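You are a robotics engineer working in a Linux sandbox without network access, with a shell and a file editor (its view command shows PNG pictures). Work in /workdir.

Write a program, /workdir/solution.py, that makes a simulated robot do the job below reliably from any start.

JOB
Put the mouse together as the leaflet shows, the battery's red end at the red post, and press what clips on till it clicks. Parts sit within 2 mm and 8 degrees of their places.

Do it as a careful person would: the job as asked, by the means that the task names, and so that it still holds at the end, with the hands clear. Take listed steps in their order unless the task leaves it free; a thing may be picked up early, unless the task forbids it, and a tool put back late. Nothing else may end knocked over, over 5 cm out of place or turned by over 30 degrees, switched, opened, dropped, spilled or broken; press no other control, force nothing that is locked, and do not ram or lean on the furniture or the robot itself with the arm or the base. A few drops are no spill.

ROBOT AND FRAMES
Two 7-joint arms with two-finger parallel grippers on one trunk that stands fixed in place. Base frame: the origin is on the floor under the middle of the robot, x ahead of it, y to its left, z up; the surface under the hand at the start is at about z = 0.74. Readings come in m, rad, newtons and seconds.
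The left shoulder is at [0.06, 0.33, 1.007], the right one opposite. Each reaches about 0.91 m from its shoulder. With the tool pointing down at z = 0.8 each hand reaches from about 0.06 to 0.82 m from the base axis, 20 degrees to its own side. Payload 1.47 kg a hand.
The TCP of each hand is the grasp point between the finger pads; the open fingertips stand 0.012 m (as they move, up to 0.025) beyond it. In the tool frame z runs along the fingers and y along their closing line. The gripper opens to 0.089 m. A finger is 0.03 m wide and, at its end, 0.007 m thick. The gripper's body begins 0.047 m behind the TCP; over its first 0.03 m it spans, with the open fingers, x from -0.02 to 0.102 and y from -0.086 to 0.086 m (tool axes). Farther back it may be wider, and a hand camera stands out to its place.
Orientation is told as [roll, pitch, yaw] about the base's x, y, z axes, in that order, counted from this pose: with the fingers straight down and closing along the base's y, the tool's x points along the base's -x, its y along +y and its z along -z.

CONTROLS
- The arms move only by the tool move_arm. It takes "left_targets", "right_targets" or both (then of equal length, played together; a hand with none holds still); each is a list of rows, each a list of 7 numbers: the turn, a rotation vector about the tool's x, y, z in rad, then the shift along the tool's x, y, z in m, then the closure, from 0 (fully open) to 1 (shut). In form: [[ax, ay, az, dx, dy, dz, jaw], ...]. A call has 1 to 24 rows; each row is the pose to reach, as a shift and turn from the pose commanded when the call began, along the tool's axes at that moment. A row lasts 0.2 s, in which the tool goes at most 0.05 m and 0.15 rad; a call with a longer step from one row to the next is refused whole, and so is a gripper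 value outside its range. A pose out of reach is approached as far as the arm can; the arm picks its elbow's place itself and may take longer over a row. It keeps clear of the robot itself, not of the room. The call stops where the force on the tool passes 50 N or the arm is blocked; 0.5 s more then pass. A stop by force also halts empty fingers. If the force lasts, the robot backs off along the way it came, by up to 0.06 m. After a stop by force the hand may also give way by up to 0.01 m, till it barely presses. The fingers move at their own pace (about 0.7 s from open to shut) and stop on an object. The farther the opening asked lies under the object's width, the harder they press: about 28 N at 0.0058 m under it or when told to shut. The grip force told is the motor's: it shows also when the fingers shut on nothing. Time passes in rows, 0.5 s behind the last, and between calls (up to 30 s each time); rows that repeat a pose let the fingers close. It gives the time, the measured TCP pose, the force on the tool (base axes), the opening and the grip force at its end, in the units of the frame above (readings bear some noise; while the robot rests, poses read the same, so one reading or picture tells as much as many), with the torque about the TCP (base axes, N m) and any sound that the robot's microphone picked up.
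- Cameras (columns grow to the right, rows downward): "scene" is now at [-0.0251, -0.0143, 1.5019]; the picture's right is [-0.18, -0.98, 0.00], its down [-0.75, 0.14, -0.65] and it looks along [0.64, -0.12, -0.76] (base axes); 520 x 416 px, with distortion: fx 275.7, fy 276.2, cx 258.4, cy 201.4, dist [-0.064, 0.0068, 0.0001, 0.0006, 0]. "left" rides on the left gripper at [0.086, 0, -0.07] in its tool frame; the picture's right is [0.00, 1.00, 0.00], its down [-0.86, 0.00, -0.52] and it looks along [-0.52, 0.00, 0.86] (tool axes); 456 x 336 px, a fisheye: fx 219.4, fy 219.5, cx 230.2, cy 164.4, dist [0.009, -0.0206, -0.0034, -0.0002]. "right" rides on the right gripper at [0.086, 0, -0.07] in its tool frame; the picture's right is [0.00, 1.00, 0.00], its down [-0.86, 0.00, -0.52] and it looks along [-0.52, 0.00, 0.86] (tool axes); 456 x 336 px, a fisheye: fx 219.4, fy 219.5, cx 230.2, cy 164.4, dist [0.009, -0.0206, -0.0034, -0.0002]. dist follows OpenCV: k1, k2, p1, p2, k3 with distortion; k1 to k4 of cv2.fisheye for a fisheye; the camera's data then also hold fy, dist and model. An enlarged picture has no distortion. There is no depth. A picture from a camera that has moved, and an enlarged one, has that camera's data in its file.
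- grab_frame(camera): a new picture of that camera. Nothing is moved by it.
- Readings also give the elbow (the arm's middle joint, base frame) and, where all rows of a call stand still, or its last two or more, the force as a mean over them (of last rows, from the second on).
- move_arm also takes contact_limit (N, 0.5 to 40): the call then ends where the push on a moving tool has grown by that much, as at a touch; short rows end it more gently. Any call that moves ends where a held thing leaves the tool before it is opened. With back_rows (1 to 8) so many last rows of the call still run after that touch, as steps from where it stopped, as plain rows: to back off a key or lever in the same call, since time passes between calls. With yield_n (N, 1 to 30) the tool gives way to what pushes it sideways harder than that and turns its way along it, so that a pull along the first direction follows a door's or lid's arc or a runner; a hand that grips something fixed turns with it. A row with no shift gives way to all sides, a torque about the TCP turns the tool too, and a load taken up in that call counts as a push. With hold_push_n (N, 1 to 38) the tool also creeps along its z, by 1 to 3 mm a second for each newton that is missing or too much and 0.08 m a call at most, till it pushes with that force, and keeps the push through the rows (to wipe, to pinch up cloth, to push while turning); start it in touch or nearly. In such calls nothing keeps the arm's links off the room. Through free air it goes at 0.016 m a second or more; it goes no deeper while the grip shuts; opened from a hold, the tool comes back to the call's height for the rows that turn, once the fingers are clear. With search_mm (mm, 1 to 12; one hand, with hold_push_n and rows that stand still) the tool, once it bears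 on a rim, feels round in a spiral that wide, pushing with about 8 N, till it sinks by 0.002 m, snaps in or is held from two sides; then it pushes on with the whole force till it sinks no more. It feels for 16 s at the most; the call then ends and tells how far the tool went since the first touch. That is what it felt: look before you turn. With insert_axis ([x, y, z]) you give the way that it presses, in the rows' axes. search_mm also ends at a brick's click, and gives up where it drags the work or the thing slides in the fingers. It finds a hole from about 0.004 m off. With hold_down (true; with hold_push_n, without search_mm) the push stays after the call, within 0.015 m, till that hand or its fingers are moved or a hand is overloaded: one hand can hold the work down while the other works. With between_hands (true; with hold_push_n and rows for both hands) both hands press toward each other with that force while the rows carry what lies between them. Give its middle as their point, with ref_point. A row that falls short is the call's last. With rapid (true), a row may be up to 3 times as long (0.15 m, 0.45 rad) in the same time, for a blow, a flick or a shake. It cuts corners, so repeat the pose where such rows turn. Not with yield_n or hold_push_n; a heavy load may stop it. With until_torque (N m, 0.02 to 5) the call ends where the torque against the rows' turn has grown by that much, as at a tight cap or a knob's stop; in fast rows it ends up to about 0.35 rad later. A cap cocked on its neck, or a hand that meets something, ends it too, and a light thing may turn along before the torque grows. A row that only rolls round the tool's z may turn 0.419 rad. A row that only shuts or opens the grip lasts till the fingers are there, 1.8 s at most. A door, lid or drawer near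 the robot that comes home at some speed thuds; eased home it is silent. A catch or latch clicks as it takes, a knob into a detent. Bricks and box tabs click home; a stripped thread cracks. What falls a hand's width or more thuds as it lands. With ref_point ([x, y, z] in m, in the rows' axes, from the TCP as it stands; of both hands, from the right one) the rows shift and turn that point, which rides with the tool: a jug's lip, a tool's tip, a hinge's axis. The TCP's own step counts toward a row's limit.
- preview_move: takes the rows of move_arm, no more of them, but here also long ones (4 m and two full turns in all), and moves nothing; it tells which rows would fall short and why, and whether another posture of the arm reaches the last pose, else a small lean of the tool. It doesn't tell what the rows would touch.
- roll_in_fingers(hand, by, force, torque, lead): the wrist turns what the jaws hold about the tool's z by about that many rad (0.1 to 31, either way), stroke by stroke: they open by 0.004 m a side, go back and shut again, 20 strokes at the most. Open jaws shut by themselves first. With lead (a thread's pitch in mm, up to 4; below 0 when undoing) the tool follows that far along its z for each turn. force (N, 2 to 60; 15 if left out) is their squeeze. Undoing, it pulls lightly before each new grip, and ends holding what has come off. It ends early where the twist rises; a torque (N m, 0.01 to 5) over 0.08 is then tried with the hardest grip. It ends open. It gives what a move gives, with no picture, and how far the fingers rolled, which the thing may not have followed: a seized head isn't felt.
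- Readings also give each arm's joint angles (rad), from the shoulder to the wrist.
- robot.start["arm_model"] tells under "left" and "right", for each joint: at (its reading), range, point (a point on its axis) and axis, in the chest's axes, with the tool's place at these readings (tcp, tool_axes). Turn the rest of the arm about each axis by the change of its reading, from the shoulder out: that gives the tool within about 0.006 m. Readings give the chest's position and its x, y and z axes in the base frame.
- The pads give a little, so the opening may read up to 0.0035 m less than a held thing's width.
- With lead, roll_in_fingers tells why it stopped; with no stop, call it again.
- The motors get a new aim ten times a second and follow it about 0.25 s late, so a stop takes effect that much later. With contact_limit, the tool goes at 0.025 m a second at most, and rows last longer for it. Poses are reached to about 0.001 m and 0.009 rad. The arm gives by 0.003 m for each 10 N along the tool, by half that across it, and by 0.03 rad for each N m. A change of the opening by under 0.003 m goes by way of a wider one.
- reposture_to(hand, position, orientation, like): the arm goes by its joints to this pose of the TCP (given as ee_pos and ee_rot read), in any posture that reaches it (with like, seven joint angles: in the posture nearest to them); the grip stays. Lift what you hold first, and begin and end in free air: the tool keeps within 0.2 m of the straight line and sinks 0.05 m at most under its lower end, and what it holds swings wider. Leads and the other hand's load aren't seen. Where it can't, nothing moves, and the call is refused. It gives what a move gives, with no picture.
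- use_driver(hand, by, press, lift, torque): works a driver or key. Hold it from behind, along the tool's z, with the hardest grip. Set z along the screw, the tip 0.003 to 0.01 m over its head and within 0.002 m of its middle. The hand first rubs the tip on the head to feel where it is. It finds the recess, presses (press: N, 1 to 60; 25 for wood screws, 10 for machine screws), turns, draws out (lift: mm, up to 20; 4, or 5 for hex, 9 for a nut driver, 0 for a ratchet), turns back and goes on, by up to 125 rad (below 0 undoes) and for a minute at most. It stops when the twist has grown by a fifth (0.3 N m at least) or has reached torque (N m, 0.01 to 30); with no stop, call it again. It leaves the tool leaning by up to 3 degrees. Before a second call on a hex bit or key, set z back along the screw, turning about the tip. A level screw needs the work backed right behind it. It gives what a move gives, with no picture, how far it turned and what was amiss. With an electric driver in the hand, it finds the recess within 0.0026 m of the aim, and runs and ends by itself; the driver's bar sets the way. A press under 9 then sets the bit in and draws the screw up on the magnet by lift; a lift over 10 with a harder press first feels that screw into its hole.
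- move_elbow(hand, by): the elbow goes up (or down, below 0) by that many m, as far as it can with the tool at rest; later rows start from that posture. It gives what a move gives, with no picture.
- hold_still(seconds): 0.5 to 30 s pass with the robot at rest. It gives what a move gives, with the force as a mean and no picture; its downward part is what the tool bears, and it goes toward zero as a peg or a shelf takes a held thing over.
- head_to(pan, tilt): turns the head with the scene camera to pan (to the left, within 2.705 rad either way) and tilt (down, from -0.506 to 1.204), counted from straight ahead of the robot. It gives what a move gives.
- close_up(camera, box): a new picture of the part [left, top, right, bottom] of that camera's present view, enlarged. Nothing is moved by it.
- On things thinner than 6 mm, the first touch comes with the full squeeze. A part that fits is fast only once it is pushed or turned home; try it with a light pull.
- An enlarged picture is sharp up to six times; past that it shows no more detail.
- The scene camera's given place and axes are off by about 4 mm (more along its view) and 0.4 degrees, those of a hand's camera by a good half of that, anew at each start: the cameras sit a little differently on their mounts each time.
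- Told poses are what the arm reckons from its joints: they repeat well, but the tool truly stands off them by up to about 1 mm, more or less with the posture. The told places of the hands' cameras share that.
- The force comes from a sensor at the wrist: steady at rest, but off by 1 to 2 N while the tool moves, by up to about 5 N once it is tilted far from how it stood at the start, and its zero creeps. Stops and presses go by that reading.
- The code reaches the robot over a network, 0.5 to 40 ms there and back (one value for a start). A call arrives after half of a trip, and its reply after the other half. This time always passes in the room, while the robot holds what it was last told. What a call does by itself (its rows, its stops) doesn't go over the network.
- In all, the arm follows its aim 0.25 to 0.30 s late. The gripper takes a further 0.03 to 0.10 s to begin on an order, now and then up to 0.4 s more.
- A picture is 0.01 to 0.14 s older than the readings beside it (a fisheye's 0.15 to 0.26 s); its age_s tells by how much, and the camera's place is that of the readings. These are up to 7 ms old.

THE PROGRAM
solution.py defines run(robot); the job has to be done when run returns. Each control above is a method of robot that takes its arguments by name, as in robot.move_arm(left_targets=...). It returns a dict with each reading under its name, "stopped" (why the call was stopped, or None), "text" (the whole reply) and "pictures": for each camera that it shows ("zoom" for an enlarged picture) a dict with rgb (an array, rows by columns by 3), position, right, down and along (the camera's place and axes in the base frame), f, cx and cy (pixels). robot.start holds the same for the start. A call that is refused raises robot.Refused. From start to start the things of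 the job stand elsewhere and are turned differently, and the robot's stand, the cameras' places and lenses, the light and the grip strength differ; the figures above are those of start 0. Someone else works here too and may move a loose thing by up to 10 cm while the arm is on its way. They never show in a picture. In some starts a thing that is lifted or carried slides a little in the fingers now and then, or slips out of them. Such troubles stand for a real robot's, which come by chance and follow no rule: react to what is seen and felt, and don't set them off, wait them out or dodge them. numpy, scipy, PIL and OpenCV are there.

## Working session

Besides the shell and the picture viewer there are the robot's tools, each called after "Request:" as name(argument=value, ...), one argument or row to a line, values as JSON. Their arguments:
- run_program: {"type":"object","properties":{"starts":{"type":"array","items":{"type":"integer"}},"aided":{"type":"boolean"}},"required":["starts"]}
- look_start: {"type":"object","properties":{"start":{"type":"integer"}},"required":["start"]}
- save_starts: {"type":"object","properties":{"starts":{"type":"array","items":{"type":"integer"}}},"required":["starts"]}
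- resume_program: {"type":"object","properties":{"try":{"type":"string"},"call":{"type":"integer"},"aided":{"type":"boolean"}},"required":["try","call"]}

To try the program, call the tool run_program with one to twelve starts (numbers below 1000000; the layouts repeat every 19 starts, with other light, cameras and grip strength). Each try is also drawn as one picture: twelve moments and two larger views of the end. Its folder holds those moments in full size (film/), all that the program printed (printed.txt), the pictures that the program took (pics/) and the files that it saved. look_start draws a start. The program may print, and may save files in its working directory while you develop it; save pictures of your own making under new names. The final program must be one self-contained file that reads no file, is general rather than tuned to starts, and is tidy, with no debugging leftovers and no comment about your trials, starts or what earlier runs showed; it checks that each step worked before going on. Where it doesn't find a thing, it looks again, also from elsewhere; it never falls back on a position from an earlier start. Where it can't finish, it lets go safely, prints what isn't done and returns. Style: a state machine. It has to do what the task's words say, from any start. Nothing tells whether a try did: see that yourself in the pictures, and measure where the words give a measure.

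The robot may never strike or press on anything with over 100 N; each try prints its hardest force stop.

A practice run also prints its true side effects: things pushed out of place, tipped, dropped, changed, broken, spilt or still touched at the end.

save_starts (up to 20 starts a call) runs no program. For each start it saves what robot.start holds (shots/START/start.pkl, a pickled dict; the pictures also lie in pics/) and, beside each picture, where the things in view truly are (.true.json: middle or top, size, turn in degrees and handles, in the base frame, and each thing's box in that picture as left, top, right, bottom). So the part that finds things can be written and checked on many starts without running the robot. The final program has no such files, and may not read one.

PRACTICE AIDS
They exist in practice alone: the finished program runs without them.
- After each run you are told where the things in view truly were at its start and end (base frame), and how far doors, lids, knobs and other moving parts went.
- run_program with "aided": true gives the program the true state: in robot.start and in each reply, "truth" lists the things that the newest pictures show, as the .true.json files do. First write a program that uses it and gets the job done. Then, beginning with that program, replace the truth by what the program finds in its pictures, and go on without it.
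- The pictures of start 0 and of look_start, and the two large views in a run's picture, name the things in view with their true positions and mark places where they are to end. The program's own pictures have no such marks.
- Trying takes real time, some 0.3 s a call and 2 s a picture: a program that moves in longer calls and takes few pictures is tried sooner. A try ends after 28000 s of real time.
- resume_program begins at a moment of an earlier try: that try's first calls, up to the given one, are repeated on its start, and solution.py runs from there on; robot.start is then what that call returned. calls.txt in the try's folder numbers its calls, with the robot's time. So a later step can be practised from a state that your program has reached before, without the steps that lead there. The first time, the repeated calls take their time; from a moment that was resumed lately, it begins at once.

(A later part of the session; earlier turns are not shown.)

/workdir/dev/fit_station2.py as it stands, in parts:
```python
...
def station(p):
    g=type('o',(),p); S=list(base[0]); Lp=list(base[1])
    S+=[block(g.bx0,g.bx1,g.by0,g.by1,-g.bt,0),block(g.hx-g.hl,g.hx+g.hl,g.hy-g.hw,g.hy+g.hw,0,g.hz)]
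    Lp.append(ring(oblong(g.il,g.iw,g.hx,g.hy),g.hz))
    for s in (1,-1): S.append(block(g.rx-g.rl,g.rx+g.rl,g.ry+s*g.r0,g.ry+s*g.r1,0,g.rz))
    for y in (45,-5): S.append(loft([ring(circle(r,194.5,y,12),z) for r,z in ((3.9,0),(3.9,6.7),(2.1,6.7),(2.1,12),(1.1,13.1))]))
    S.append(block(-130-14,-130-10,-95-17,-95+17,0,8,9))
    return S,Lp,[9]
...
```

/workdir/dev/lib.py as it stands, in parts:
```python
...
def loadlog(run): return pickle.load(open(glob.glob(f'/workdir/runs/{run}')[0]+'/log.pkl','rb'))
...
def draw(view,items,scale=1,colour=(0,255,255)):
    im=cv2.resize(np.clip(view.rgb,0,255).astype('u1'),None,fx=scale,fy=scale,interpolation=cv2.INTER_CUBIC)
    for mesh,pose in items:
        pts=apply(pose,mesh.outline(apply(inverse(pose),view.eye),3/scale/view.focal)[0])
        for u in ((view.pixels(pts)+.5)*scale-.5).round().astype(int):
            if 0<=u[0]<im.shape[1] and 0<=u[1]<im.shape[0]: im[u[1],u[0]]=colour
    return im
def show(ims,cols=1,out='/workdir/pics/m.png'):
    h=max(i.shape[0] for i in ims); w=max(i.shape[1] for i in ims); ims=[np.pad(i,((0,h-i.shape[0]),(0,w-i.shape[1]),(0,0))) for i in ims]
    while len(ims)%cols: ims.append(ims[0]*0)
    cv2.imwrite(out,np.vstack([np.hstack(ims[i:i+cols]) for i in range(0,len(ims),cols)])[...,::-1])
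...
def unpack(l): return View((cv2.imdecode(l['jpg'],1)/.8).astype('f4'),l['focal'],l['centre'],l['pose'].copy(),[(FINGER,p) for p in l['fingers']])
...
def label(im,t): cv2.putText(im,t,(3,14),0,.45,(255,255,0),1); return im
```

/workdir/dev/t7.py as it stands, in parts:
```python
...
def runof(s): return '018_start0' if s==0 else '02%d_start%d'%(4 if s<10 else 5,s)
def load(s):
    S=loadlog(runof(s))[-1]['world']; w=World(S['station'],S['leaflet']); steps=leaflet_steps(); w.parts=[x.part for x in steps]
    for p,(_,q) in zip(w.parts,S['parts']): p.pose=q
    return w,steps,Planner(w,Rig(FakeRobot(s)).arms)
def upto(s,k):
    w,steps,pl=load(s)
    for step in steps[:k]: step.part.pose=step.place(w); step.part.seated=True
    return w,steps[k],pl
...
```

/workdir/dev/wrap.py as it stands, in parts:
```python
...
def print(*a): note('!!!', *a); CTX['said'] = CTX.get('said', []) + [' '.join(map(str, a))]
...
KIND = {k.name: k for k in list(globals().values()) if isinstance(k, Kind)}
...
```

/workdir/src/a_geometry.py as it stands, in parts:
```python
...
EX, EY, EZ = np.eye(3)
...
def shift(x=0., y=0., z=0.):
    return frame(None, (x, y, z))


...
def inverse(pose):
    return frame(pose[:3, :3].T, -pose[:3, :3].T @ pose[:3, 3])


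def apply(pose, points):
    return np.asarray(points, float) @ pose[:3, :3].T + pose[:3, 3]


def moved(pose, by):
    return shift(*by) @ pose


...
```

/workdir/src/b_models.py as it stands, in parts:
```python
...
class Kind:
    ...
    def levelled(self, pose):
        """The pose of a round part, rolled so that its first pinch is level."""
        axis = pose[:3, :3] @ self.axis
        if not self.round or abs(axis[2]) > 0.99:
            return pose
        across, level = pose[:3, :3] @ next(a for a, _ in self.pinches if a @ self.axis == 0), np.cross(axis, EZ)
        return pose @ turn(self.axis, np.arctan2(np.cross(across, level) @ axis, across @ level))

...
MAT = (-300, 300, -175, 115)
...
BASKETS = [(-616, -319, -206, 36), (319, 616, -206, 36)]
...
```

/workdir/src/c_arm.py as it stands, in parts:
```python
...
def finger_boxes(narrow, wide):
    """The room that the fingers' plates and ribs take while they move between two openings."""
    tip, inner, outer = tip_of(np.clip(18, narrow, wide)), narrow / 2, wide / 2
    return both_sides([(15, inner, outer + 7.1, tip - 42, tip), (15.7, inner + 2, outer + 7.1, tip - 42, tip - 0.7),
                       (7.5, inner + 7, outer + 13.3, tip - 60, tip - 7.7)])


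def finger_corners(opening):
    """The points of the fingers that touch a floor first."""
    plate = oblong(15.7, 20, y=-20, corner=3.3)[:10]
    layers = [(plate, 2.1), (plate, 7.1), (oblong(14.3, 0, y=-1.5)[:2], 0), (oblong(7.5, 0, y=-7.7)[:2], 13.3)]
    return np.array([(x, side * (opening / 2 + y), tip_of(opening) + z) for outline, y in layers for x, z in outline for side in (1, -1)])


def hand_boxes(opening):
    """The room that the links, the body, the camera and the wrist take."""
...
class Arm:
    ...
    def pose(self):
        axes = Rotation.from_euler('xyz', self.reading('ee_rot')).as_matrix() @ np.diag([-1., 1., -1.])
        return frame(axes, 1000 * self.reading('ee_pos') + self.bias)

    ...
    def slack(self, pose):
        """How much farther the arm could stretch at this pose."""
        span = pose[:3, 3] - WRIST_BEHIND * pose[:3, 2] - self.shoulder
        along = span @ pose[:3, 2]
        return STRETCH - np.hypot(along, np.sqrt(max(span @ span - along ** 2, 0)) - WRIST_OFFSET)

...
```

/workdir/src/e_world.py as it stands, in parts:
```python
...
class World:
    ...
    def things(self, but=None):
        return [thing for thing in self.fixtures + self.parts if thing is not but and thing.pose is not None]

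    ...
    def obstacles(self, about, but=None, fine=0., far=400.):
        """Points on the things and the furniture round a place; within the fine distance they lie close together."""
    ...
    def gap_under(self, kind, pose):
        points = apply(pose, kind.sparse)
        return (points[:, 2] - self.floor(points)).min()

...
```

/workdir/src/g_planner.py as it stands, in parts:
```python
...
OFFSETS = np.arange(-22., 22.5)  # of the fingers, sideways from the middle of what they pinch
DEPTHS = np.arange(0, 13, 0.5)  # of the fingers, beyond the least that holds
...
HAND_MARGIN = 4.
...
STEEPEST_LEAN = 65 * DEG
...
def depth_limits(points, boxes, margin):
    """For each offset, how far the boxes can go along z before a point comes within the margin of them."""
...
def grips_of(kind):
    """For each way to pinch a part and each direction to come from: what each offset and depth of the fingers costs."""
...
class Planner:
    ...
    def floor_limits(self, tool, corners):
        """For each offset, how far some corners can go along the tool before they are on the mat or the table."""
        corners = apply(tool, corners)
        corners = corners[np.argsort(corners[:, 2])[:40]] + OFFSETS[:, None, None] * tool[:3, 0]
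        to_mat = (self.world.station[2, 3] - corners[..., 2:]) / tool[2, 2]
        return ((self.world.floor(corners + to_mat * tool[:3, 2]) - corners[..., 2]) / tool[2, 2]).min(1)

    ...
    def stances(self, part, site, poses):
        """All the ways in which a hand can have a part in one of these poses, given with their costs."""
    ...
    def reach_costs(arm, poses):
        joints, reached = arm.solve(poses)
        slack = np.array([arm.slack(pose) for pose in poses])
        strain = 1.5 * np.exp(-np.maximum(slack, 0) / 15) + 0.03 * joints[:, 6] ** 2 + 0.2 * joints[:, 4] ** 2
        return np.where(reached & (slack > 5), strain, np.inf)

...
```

```bash
cd /workdir && cat /tmp/p1.txt /tmp/p2.txt | grep -E "NO PLAN|\|.*\|.*\||mat\[" | cut -c1-200; cat dev/t5.py | head -30
```

```text
1 11 grey c 0s NO PLAN
3 3 weight 9s NO PLAN
3 11 grey c 25s r>mat[-0.11.-0.2] c28 w50 39/39 g3.0,3.0^0 | r>rim[-0.10.4-0.9] c20 w50 9/64 g3.0,1.4^1 | r>S c9 w53 27/0 g2.0,1.4^5
4 10 pink c 19s r>mat[-0.1-1.-0.2] c27 w50 19/19 g3.0,3.0^0 | l>rim[-0.1-0.4-0.9] c20 w50 9/64 g3.0,2.0^0 | l>S c10 w53 37/10 g2.0,1.0^2
4 11 grey c 22s l>mat[-0.11.-0.2] c28 w50 21/21 g3.0,3.0^0 | r>rim[-0.10.4-0.9] c20 w50 9/64 g3.0,2.0^0 | l>S c10 w53 27/0 g2.0,1.4^5
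5 12 palm s 0s NO PLAN
6 10 pink c 22s r>mat[-0.1-1.-0.2] c27 w50 10/19 g3.0,3.0^0 | l>rim[-0.1-0.4-0.9] c20 w50 1/54 g3.0,2.0^0 | l>S c9 w53 37/10 g2.0,1.0^2
7 7 micros 4s NO PLAN
7 11 grey c 0s NO PLAN
8 4 lens   6s NO PLAN
8 10 pink c 22s r>mat[0.-0.70.7] c30 w53 31/29 g3.0,3.0^29 | r>rim[-0.1-0.4-0.9] c19 w50 9/64 g3.0,2.0^0 | r>S c10 w53 27/0 g2.0,1.4^5
9 10 pink c 0s NO PLAN
9 11 grey c 22s r>mat[0.0.70.7] c31 w53 33/29 g2.0,3.0^29 | r>rim[-0.10.4-0.9] c20 w50 1/54 g3.0,1.4^0 | r>S c9 w53 27/0 g2.0,1.4^5
10 1 batter 8s l>mat[-0.0.5-0.9] c11 w50 20/20 g3.0,3.0^0 | l>S c7 w14 0/0 g3.0,1.4^5
10 11 grey c 0s NO PLAN
11 1 batter 0s NO PLAN
11 11 grey c 0s NO PLAN
13 10 pink c 0s NO PLAN
13 11 grey c 0s NO PLAN
14 10 pink c 0s NO PLAN
16 11 grey c 0s NO PLAN
18 9 speed  3s NO PLAN
# offline planner check on the survey's poses
exec(open('/workdir/dev/lib.py').read())
import os
class FakeRobot:
    def __init__(s,n): s.start=pickle.load(open(f'/workdir/shots/{n}/start.pkl','rb'))
def surveyed(s):
    fn=f'/workdir/dev/survey{s}.pkl'
    if not os.path.exists(fn):
        L=loadlog(f'01[23]_start{s}'); v=mosaic([l['pic'] for l in L[1:]])
        st=board_in(v); lf=leaflet_in(v,st); true=shift(*(L[0]['base']*1000),751.3)@turn(EZ,-np.pi/2)
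        v.pose=true@inverse(st)@v.pose; w=World(true,lf); w.parts=[x.part for x in leaflet_steps()]; v.discount(PROJECT_BOARD.mesh,true); v.discount(LEAFLET,w.leaflet_pose)
        for i in (5,8,12,1,10,11,0,4,2,3,6,7,9):
            part=w.parts[i]; k=part.kind
            if k in ON_STANDS: part.pose=true@ON_STANDS[k]; continue
            px=hot_spots(k,v,v.scale(true[:3,3]),w.open_ground(v,part),8); gs=w.guesses(part,[v],px,k.downs)
            if gs[0].score<1.5: gs=ranked(gs+w.guesses(part,[v],px,all_round(70),keep=16))
            gs=w.polished(part,[v],gs); p=gs[0].pose
            d=-p[2,:3]; near=[x for x in k.downs for x in [y[:3,:3]@x for y in k.symmetries] if x@d>np.cos(12*DEG)]
            if near and not (k.round and k is BATTERY): p=twisted(p,turn_between(p[:3,:3]@max(near,key=lambda x:x@d),-EZ),apply(p,k.mesh.centre))
            part.pose=moved(p,-w.gap_under(k,p)*EZ)
        pickle.dump((true,lf,[p.pose for p in w.parts]),open(fn,'wb'))
    true,lf,poses=pickle.load(open(fn,'rb')); w=World(true,lf); steps=leaflet_steps(); w.parts=[x.part for x in steps]
    for p,q in zip(w.parts,poses): p.pose=q
    return w,steps
def say(t,w):
    a,b=t.source@t.held,t.target@t.held
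    return '%s>%s c%.1f w%.0f lean %.0f/%.0f gaps %s z%.1f'%(t.arm.side[0],t.site.name,t.cost,t.width,np.arccos(-a[2,2])/DEG,np.arccos(-b[2,2])/DEG,t.gaps,t.target[2,3]-w.station[2,3])
if __name__=='__main__':
  only=[int(a[1:]) for a in sys.argv[1:] if a[0]=='s']
  for s in [int(a) for a in sys.argv[1:] if a[0]!='s']:
```

```bash
cd /workdir && cat > dev/t8.py <<'EOF'
# top-view drawing of located layouts: t8.py STARTS cols
exec(open('/workdir/dev/t7.py').read().split("if __name__=='__main__':\n  only")[0])
COL={'receiver':(60,90,255),'battery':(255,80,60),'weight':(200,170,40),'lens':(255,255,0),'circuit board':(0,160,60),'microswitch':(255,0,0),'scroll wheel':(150,150,150),'speed button':(255,255,255),'pink cover':(255,120,200),'grey cover':(170,170,190),'palm shell':(255,60,160)}
def top(w,k=1.0,box=(-330,330,-230,170)):
    im=np.full((int((box[3]-box[2])*k),int((box[1]-box[0])*k),3),40,'u1'); S=inverse(w.station)
    px=lambda P:np.c_[(P[:,0]-box[0])*k,(box[3]-P[:,1])*k].astype('i4')
    cv2.fillPoly(im,[px(np.array([(MAT[0],MAT[2]),(MAT[1],MAT[2]),(MAT[1],MAT[3]),(MAT[0],MAT[3])],float))],(50,70,55))
    f=apply(w.leaflet,[(-211,0,0),(211,0,0)]); cv2.polylines(im,[px(f)],False,(255,255,255),1)
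    for b in BASKETS: cv2.polylines(im,[px(np.array([(b[0],b[2]),(b[1],b[2]),(b[1],b[3]),(b[0],b[3])],float))],True,(200,160,100),1)
    for t in w.things():
        P=apply(S@t.pose,t.kind.cloud); 
        for u in px(P[np.argsort(P[:,2])]):
            if 0<=u[0]<im.shape[1] and 0<=u[1]<im.shape[0]: im[u[1],u[0]]=COL.get(t.kind.name,(0,0,0))
    return im
if __name__=='__main__':
    ims=[]
    for s in map(int,sys.argv[1].split(',')):
        w,steps,pl=load(s); ims.append(label(top(w,0.8),str(s)))
    show(ims,int(sys.argv[2]))
EOF
python dev/t8.py 1,3,5,7,8,9,10,11,13,14,16,18 3
```

```text
(no output)
```

View /workdir/pics/m.png

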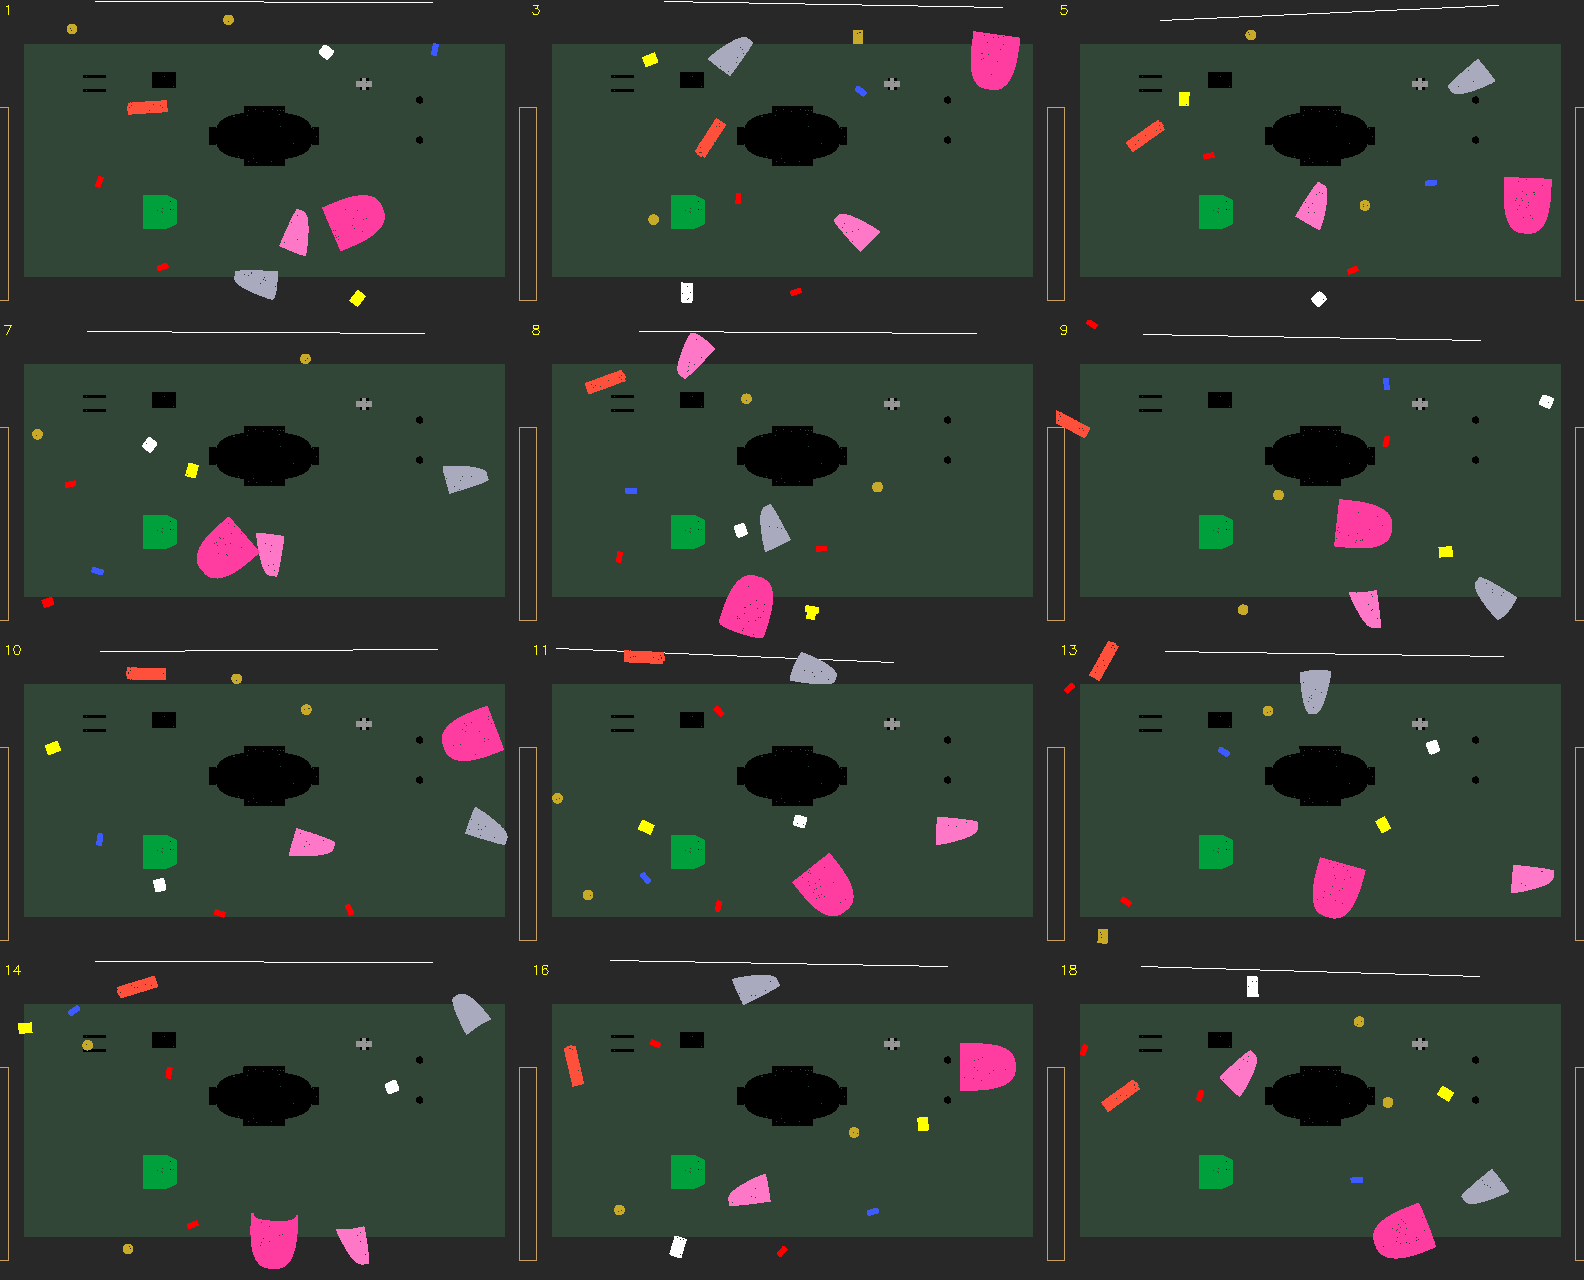

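```bash
cd /workdir && cat > dev/t9.py <<'EOF'
exec(open('/workdir/dev/t7.py').read().split("if __name__=='__main__':\n  only")[0])
for s in range(19):
  for k in (1,10,11,12):
    w,step,pl=upto(s,k); p=step.part
    g=w.gap_under(p.kind,p.pose); p.pose=moved(p.pose,-g*EZ)
    st=pl.stances(p,None,[(p.pose,0.)]); q=inverse(w.station)@p.pose
    best=min([(x.costs+grips_of(p.kind)[x.grip].costs).min()+x.reach.min() for x in st],default=99)
    if len(st)<8 or best>7: print(s,p.kind.name,'gap %.2f'%g,'n',len(st),'best %.1f'%best,'mid',apply(inverse(w.station),p.middle),'down',-p.pose[2,:3],flush=True)
EOF
python dev/t9.py
```

```text
1 grey cover gap -1.53 n 0 best 99.0 mid [ -10.09 -185.47    3.97] down [-0.24  0.95 -0.18]
2 pink cover gap -0.39 n 4 best 3.0 mid [32.84 89.   10.26] down [-0.07 -0.99 -0.15]
3 grey cover gap 0.34 n 4 best 3.5 mid [-76.33 105.91   9.47] down [-0.04  0.99 -0.15]
3 palm shell gap 0.19 n 2 best 1.8 mid [251.54  92.45  16.79] down [ 0.  0. -1.]
4 grey cover gap -0.41 n 7 best 3.3 mid [88.11  4.66 10.26] down [-0.07  0.99 -0.15]
5 palm shell gap -0.48 n 0 best 99.0 mid [259.1  -87.15  17.66] down [ 0.01 -0.02 -1.  ]
7 grey cover gap -0.67 n 0 best 99.0 mid [251.73 -22.96  10.26] down [-0.07  0.99 -0.15]
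8 pink cover gap -0.51 n 2 best 3.3 mid [-127.02  126.49    4.92] down [-0.35 -0.92 -0.19]
9 pink cover gap -0.84 n 4 best 5.9 mid [  57.03 -193.59    5.36] down [ 0.19 -0.97 -0.13]
10 battery gap 0.04 n 1 best 0.7 mid [-147.58  127.9    -4.05] down [0. 0. 1.]
10 grey cover gap -0.23 n 0 best 99.0 mid [281.59 -63.25  10.13] down [-0.07  0.99 -0.15]
11 battery gap 0.52 n 0 best 99.0 mid [-184.56  148.52   -4.05] down [ 0. -0.  1.]
11 grey cover gap -0.11 n 0 best 99.0 mid [ 27.36 129.05  -7.21] down [ 0.26 -0.67  0.7 ]
13 battery gap 0.23 n 5 best 1.9 mid [-269.81  144.48   -4.05] down [-0.  0.  1.]
13 pink cover gap -0.15 n 0 best 99.0 mid [ 265.56 -131.09   10.26] down [-0.07 -0.99 -0.15]
13 grey cover gap -1.39 n 2 best 6.1 mid [ -4.72 106.14   6.67] down [-0.31  0.79 -0.54]
14 pink cover gap -0.57 n 0 best 99.0 mid [ 112.13 -189.39    5.65] down [ 0.19 -0.97 -0.17]
14 grey cover gap -0.71 n 6 best 4.6 mid [253.81 106.68   9.48] down [ 0.14  0.56 -0.82]
15 pink cover gap -0.30 n 7 best 3.7 mid [251.36 -94.75  10.26] down [-0.07 -0.99 -0.15]
16 grey cover gap -0.46 n 0 best 99.0 mid [-45.13 140.78  -0.74] down [-0.07  0.99 -0.15]
```

```bash
cd /workdir && cat > dev/t10.py <<'EOF'
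exec(open('/workdir/dev/t7.py').read().split("if __name__=='__main__':\n  only")[0])
ims=[]
for a in sys.argv[3:]:
    s,k=map(int,a.split(':')); L=loadlog(runof(s))
    for l in [l for l in L if l['tag']=='%d all'%k][:2]:
        v=unpack(l); ims.append(label(draw(v,[(KIND[l['fit'][0]].mesh,l['fit'][1])],int(sys.argv[2])/v.rgb.shape[1]),a))
show(ims,int(sys.argv[1]))
EOF
python dev/t10.py 4 380 11:1 11:11 16:11 13:11 1:11 14:10
```

```text
(no output)
```

View /workdir/pics/m.png

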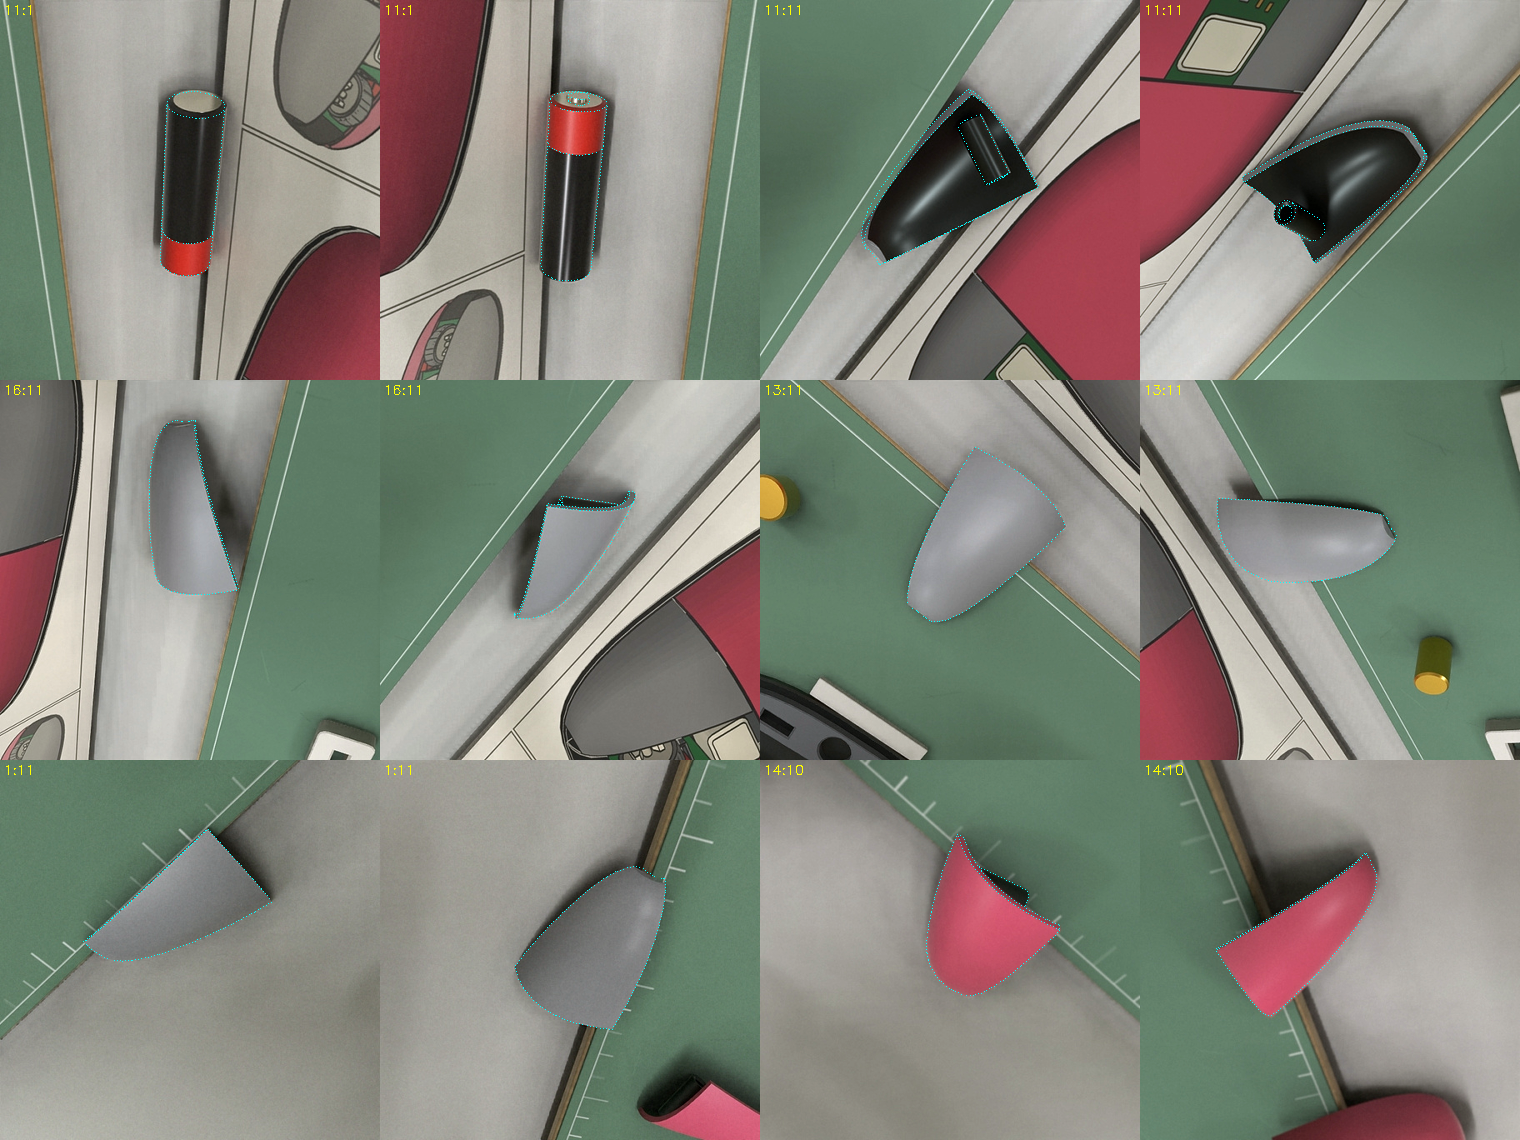

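```bash
cd /workdir && cat > dev/t11.py <<'EOF'
exec(open('/workdir/dev/t7.py').read().split("if __name__=='__main__':\n  only")[0])
s,k=map(int,sys.argv[1].split(':')); w,step,pl=upto(s,k); p=step.part; kind=p.kind
if len(sys.argv)>2: p.pose=moved(p.pose,float(sys.argv[2])*EZ)
print('base',w.station[:3,3],'mid',p.middle,'leaf',w.leaflet[:3,3],'axes',local if 0 else (inverse(w.station)@p.pose)[:3,:3].T)
points=w.obstacles(p.middle,p,kind.mesh.radius+42,330)
for same in kind.symmetries:
  pose=kind.levelled(p.pose)@same
  for k,grip in enumerate(grips_of(kind)):
    tool=pose@grip.pose
    if not(-tool[2,2]>np.cos(STEEPEST_LEAN) and tool[2,0]>-0.68 and abs(tool[2,1])<0.55): continue
    sl=[a.slack(tool) for a in pl.arms]; r=[pl.reach_costs(a,[tool@shift(z=4)])[0] for a in pl.arms]
    if max(sl)<-15: continue
    over=(DEPTHS-pl.floor_limits(tool,finger_corners(grip.width))[:,None])*tool[2,2]; ok=np.isfinite(grip.costs)
    local=apply(inverse(tool),points); boxes=hand_boxes(grip.width+4)
    hand=depth_limits(local,boxes,HAND_MARGIN)[:,None]-DEPTHS; fing=depth_limits(local,finger_boxes(grip.width-.6,grip.width+1),0)[:,None]-DEPTHS
    m=np.where(ok,np.minimum(np.minimum(over,hand),fing),-99); c=np.unravel_index(m.argmax(),m.shape)
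    print('w%.1f'%grip.width,'z',tool[:3,2],'camz %.2f'%tool[2,0],'slack',np.round(sl),np.round(r,1),'over %.1f hand %.1f fing %.1f'%(over[c],hand[c],fing[c]),'off',OFFSETS[c[0]],'bestover %.1f'%over[ok].max())
EOF
python dev/t11.py 16:11 0.46; python dev/t11.py 11:11
```

```text
base [667.16 -48.12 749.97] mid [807.67  -2.14 749.23] leaf [-16. 166.   0.] axes [[ 0.9   0.43  0.07]
 [-0.    0.17 -0.99]
 [-0.44  0.89  0.15]]
w49.4 z [ 0.32  0.08 -0.94] camz 0.32 slack [-28.  -7.] [inf inf] over -14.5 hand inf fing -14.2 off 1.0 bestover -14.4
w49.4 z [ 0.32  0.08 -0.94] camz -0.32 slack [-28.  -7.] [inf inf] over -14.5 hand 2.2 fing -14.2 off -1.0 bestover -14.4
w49.4 z [ 0.46  0.16 -0.87] camz 0.48 slack [-8. 29.] [inf 0.3] over -14.4 hand inf fing -14.3 off 2.0 bestover -14.3
w49.4 z [ 0.46  0.16 -0.87] camz -0.48 slack [-8. 29.] [inf inf] over -14.4 hand -26.6 fing -15.3 off -4.0 bestover -14.3
w49.4 z [ 0.59  0.23 -0.78] camz 0.63 slack [ 8. 56.] [1.1 inf] over -14.0 hand inf fing -13.0 off 2.0 bestover -14.0
w49.4 z [ 0.59  0.23 -0.78] camz -0.63 slack [ 8. 56.] [1.1 inf] over -14.0 hand -48.7 fing -13.0 off -2.0 bestover -14.0
w49.4 z [ 0.7   0.29 -0.66] camz 0.75 slack [18. 73.] [0.7 inf] over -13.9 hand inf fing -13.5 off 4.0 bestover -13.8
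w49.4 z [ 0.79  0.34 -0.52] camz 0.85 slack [22. 78.] [0.6 inf] over -18.5 hand -55.6 fing -29.5 off -2.0 bestover -13.6
w50.5 z [ 0.29  0.14 -0.95] camz 0.32 slack [-39.  -3.] [inf inf] over -3.2 hand 2.9 fing -5.9 off 13.0 bestover -3.2
w50.5 z [ 0.29  0.14 -0.95] camz -0.32 slack [-39.  -3.] [inf inf] over -3.2 hand inf fing -5.9 off -13.0 bestover -3.2
w50.5 z [ 0.43  0.22 -0.88] camz 0.48 slack [-19.  31.] [inf 0.2] over -10.4 hand inf fing -10.5 off 5.0 bestover -10.2
w50.5 z [ 0.43  0.22 -0.88] camz -0.48 slack [-19.  31.] [inf inf] over -10.3 hand -24.1 fing -11.5 off -7.0 bestover -10.2
w50.5 z [ 0.56  0.28 -0.78] camz 0.63 slack [-3. 58.] [inf inf] over -10.1 hand inf fing -10.0 off 5.0 bestover -10.1
w50.5 z [ 0.56  0.28 -0.78] camz -0.63 slack [-3. 58.] [inf inf] over -10.1 hand -48.4 fing -10.0 off -5.0 bestover -10.1
w50.5 z [ 0.67  0.34 -0.66] camz 0.75 slack [ 8. 74.] [1.1 inf] over -10.0 hand inf fing -9.3 off 5.0 bestover -10.0
w50.5 z [ 0.77  0.38 -0.52] camz 0.86 slack [14. 79.] [0.9 inf] over -10.0 hand -55.4 fing -8.5 off 5.0 bestover -9.7
w52.5 z [ 0.18  0.36 -0.92] camz 0.32 slack [-91.  -7.] [inf inf] over -1.1 hand 1.8 fing 2.0 off 8.0 bestover -1.1
w52.5 z [ 0.18  0.36 -0.92] camz -0.32 slack [-91.  -7.] [inf inf] over -1.1 hand inf fing 2.6 off -11.0 bestover -1.1
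w52.5 z [ 0.33  0.42 -0.85] camz 0.47 slack [-67.  29.] [inf 0.3] over -0.9 hand inf fing 7.2 off 12.0 bestover -0.9
w52.5 z [ 0.33  0.42 -0.85] camz -0.47 slack [-67.  29.] [inf inf] over -1.0 hand -13.0 fing 3.4 off -11.0 bestover -0.9
w52.5 z [ 0.46  0.47 -0.75] camz 0.61 slack [-47.  57.] [inf inf] over -0.8 hand inf fing 2.8 off 9.0 bestover -0.8
w52.5 z [ 0.46  0.47 -0.75] camz -0.61 slack [-47.  57.] [inf inf] over -0.8 hand -45.2 fing 2.8 off -9.0 bestover -0.8
w52.5 z [ 0.59  0.5  -0.64] camz 0.73 slack [-31.  75.] [inf inf] over -0.9 hand inf fing inf off 12.0 bestover -0.9
w52.5 z [ 0.69  0.52 -0.5 ] camz 0.83 slack [-18.  83.] [inf inf] over -1.0 hand -50.2 fing inf off 10.0 bestover -1.0
base [667.22 -47.83 751.23] mid [796.28 -75.14 743.91] leaf [-84. 151.   0.] axes [[ 0.91 -0.32 -0.26]
 [-0.07 -0.74  0.67]
 [-0.41 -0.59 -0.7 ]]
w49.4 z [ 0.19  0.21 -0.96] camz 0.10 slack [-104.    6.] [inf 1.1] over -23.0 hand -24.9 fing -21.3 off -16.0 bestover -4.1
w49.4 z [ 0.19  0.21 -0.96] camz -0.10 slack [-104.    6.] [inf 1.2] over -4.5 hand 10.4 fing -12.3 off -15.0 bestover -4.1
w49.4 z [ 0.35  0.14 -0.93] camz 0.27 slack [-62.  37.] [inf 0.2] over -20.0 hand -14.7 fing -20.2 off 7.0 bestover -5.2
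w49.4 z [ 0.35  0.14 -0.93] camz -0.27 slack [-62.  37.] [inf 0.3] over -6.0 hand 7.3 fing -11.2 off -18.0 bestover -5.2
w49.4 z [ 0.49  0.07 -0.87] camz 0.43 slack [-23.  63.] [inf 0.1] over -7.0 hand inf fing -9.5 off 18.0 bestover -5.3
w49.4 z [ 0.49  0.07 -0.87] camz -0.43 slack [-23.  63.] [inf 0.2] over -5.3 hand -20.9 fing -18.0 off -22.0 bestover -5.3
w49.4 z [ 0.63  0.   -0.78] camz 0.57 slack [10. 82.] [ 1. inf] over -21.4 hand 6.5 fing -10.2 off -7.0 bestover -21.4
w49.4 z [ 0.63  0.   -0.78] camz -0.57 slack [10. 82.] [1.2 inf] over -21.4 hand -32.1 fing -10.2 off 7.0 bestover -21.4
w49.4 z [ 0.74 -0.07 -0.67] camz 0.70 slack [35. 95.] [inf inf] over -22.9 hand -23.4 fing -11.0 off -8.0 bestover -21.5
w49.4 z [ 0.83 -0.14 -0.54] camz 0.80 slack [48. 99.] [inf inf] over -23.1 hand -60.0 fing -15.0 off -4.0 bestover -23.1
w50.5 z [ 0.17  0.16 -0.97] camz 0.09 slack [-107.   -6.] [inf inf] over -26.6 hand -36.9 fing -25.2 off -19.0 bestover -2.7
w50.5 z [ 0.17  0.16 -0.97] camz -0.09 slack [-107.   -6.] [inf inf] over -3.3 hand 6.8 fing -13.8 off -9.0 bestover -2.7
w50.5 z [ 0.33  0.09 -0.94] camz 0.26 slack [-65.  24.] [inf 0.4] over -17.7 hand -15.7 fing -17.9 off 4.0 bestover -3.6
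w50.5 z [ 0.33  0.09 -0.94] camz -0.26 slack [-65.  24.] [inf 0.5] over -4.9 hand 7.9 fing -12.5 off -11.0 bestover -3.6
w50.5 z [ 0.47  0.01 -0.88] camz 0.42 slack [-28.  46.] [inf 0.1] over -5.5 hand 7.4 fing -11.7 off 13.0 bestover -3.8
w50.5 z [ 0.47  0.01 -0.88] camz -0.42 slack [-28.  46.] [inf 0.2] over -3.8 hand -17.8 fing -20.2 off -17.0 bestover -3.8
w50.5 z [ 0.6  -0.06 -0.79] camz 0.57 slack [ 0. 62.] [inf inf] over -4.9 hand 11.0 fing -9.3 off 15.0 bestover -3.2
w50.5 z [ 0.6  -0.06 -0.79] camz -0.57 slack [ 0. 62.] [inf inf] over -3.2 hand -37.3 fing -16.1 off -18.0 bestover -3.2
w50.5 z [ 0.72 -0.13 -0.68] camz 0.70 slack [22. 74.] [inf inf] over -3.6 hand inf fing -11.4 off 17.0 bestover -2.2
w50.5 z [ 0.81 -0.2  -0.55] camz 0.81 slack [35. 80.] [inf inf] over -23.5 hand -35.7 fing -19.5 off 0.0 bestover -12.6
w52.5 z [ 0.23 -0.1  -0.97] camz 0.25 slack [-61. -13.] [inf inf] over 6.8 hand -28.7 fing -29.1 off 14.0 bestover 7.8
w52.5 z [ 0.23 -0.1  -0.97] camz -0.25 slack [-61. -13.] [inf inf] over 7.1 hand -12.5 fing -29.1 off -15.0 bestover 7.8
w52.5 z [ 0.37 -0.19 -0.91] camz 0.41 slack [-23.   9.] [inf  1.] over 6.1 hand 2.1 fing -21.2 off 14.0 bestover 7.8
w52.5 z [ 0.37 -0.19 -0.91] camz -0.41 slack [-23.   9.] [inf  1.] over 6.5 hand 0.1 fing -21.2 off -15.0 bestover 7.8
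w52.5 z [ 0.49 -0.27 -0.83] camz 0.56 slack [ 7. 25.] [inf 0.4] over 6.2 hand 5.3 fing -17.7 off 15.0 bestover 7.9
w52.5 z [ 0.49 -0.27 -0.83] camz -0.56 slack [ 7. 25.] [inf 0.4] over 7.9 hand 5.3 fing -17.7 off -18.0 bestover 7.9
w52.5 z [ 0.6  -0.35 -0.72] camz 0.70 slack [28. 37.] [inf 0.3] over 6.4 hand 9.8 fing -13.9 off 16.0 bestover 7.8
w52.5 z [ 0.7  -0.41 -0.58] camz 0.81 slack [39. 44.] [inf 0.3] over 6.5 hand inf fing -9.7 off 16.0 bestover 8.2
w52.5 z [ 0.77 -0.47 -0.43] camz 0.90 slack [38. 45.] [inf 0.4] over 7.7 hand -45.5 fing -6.9 off 17.0 bestover 7.7
```

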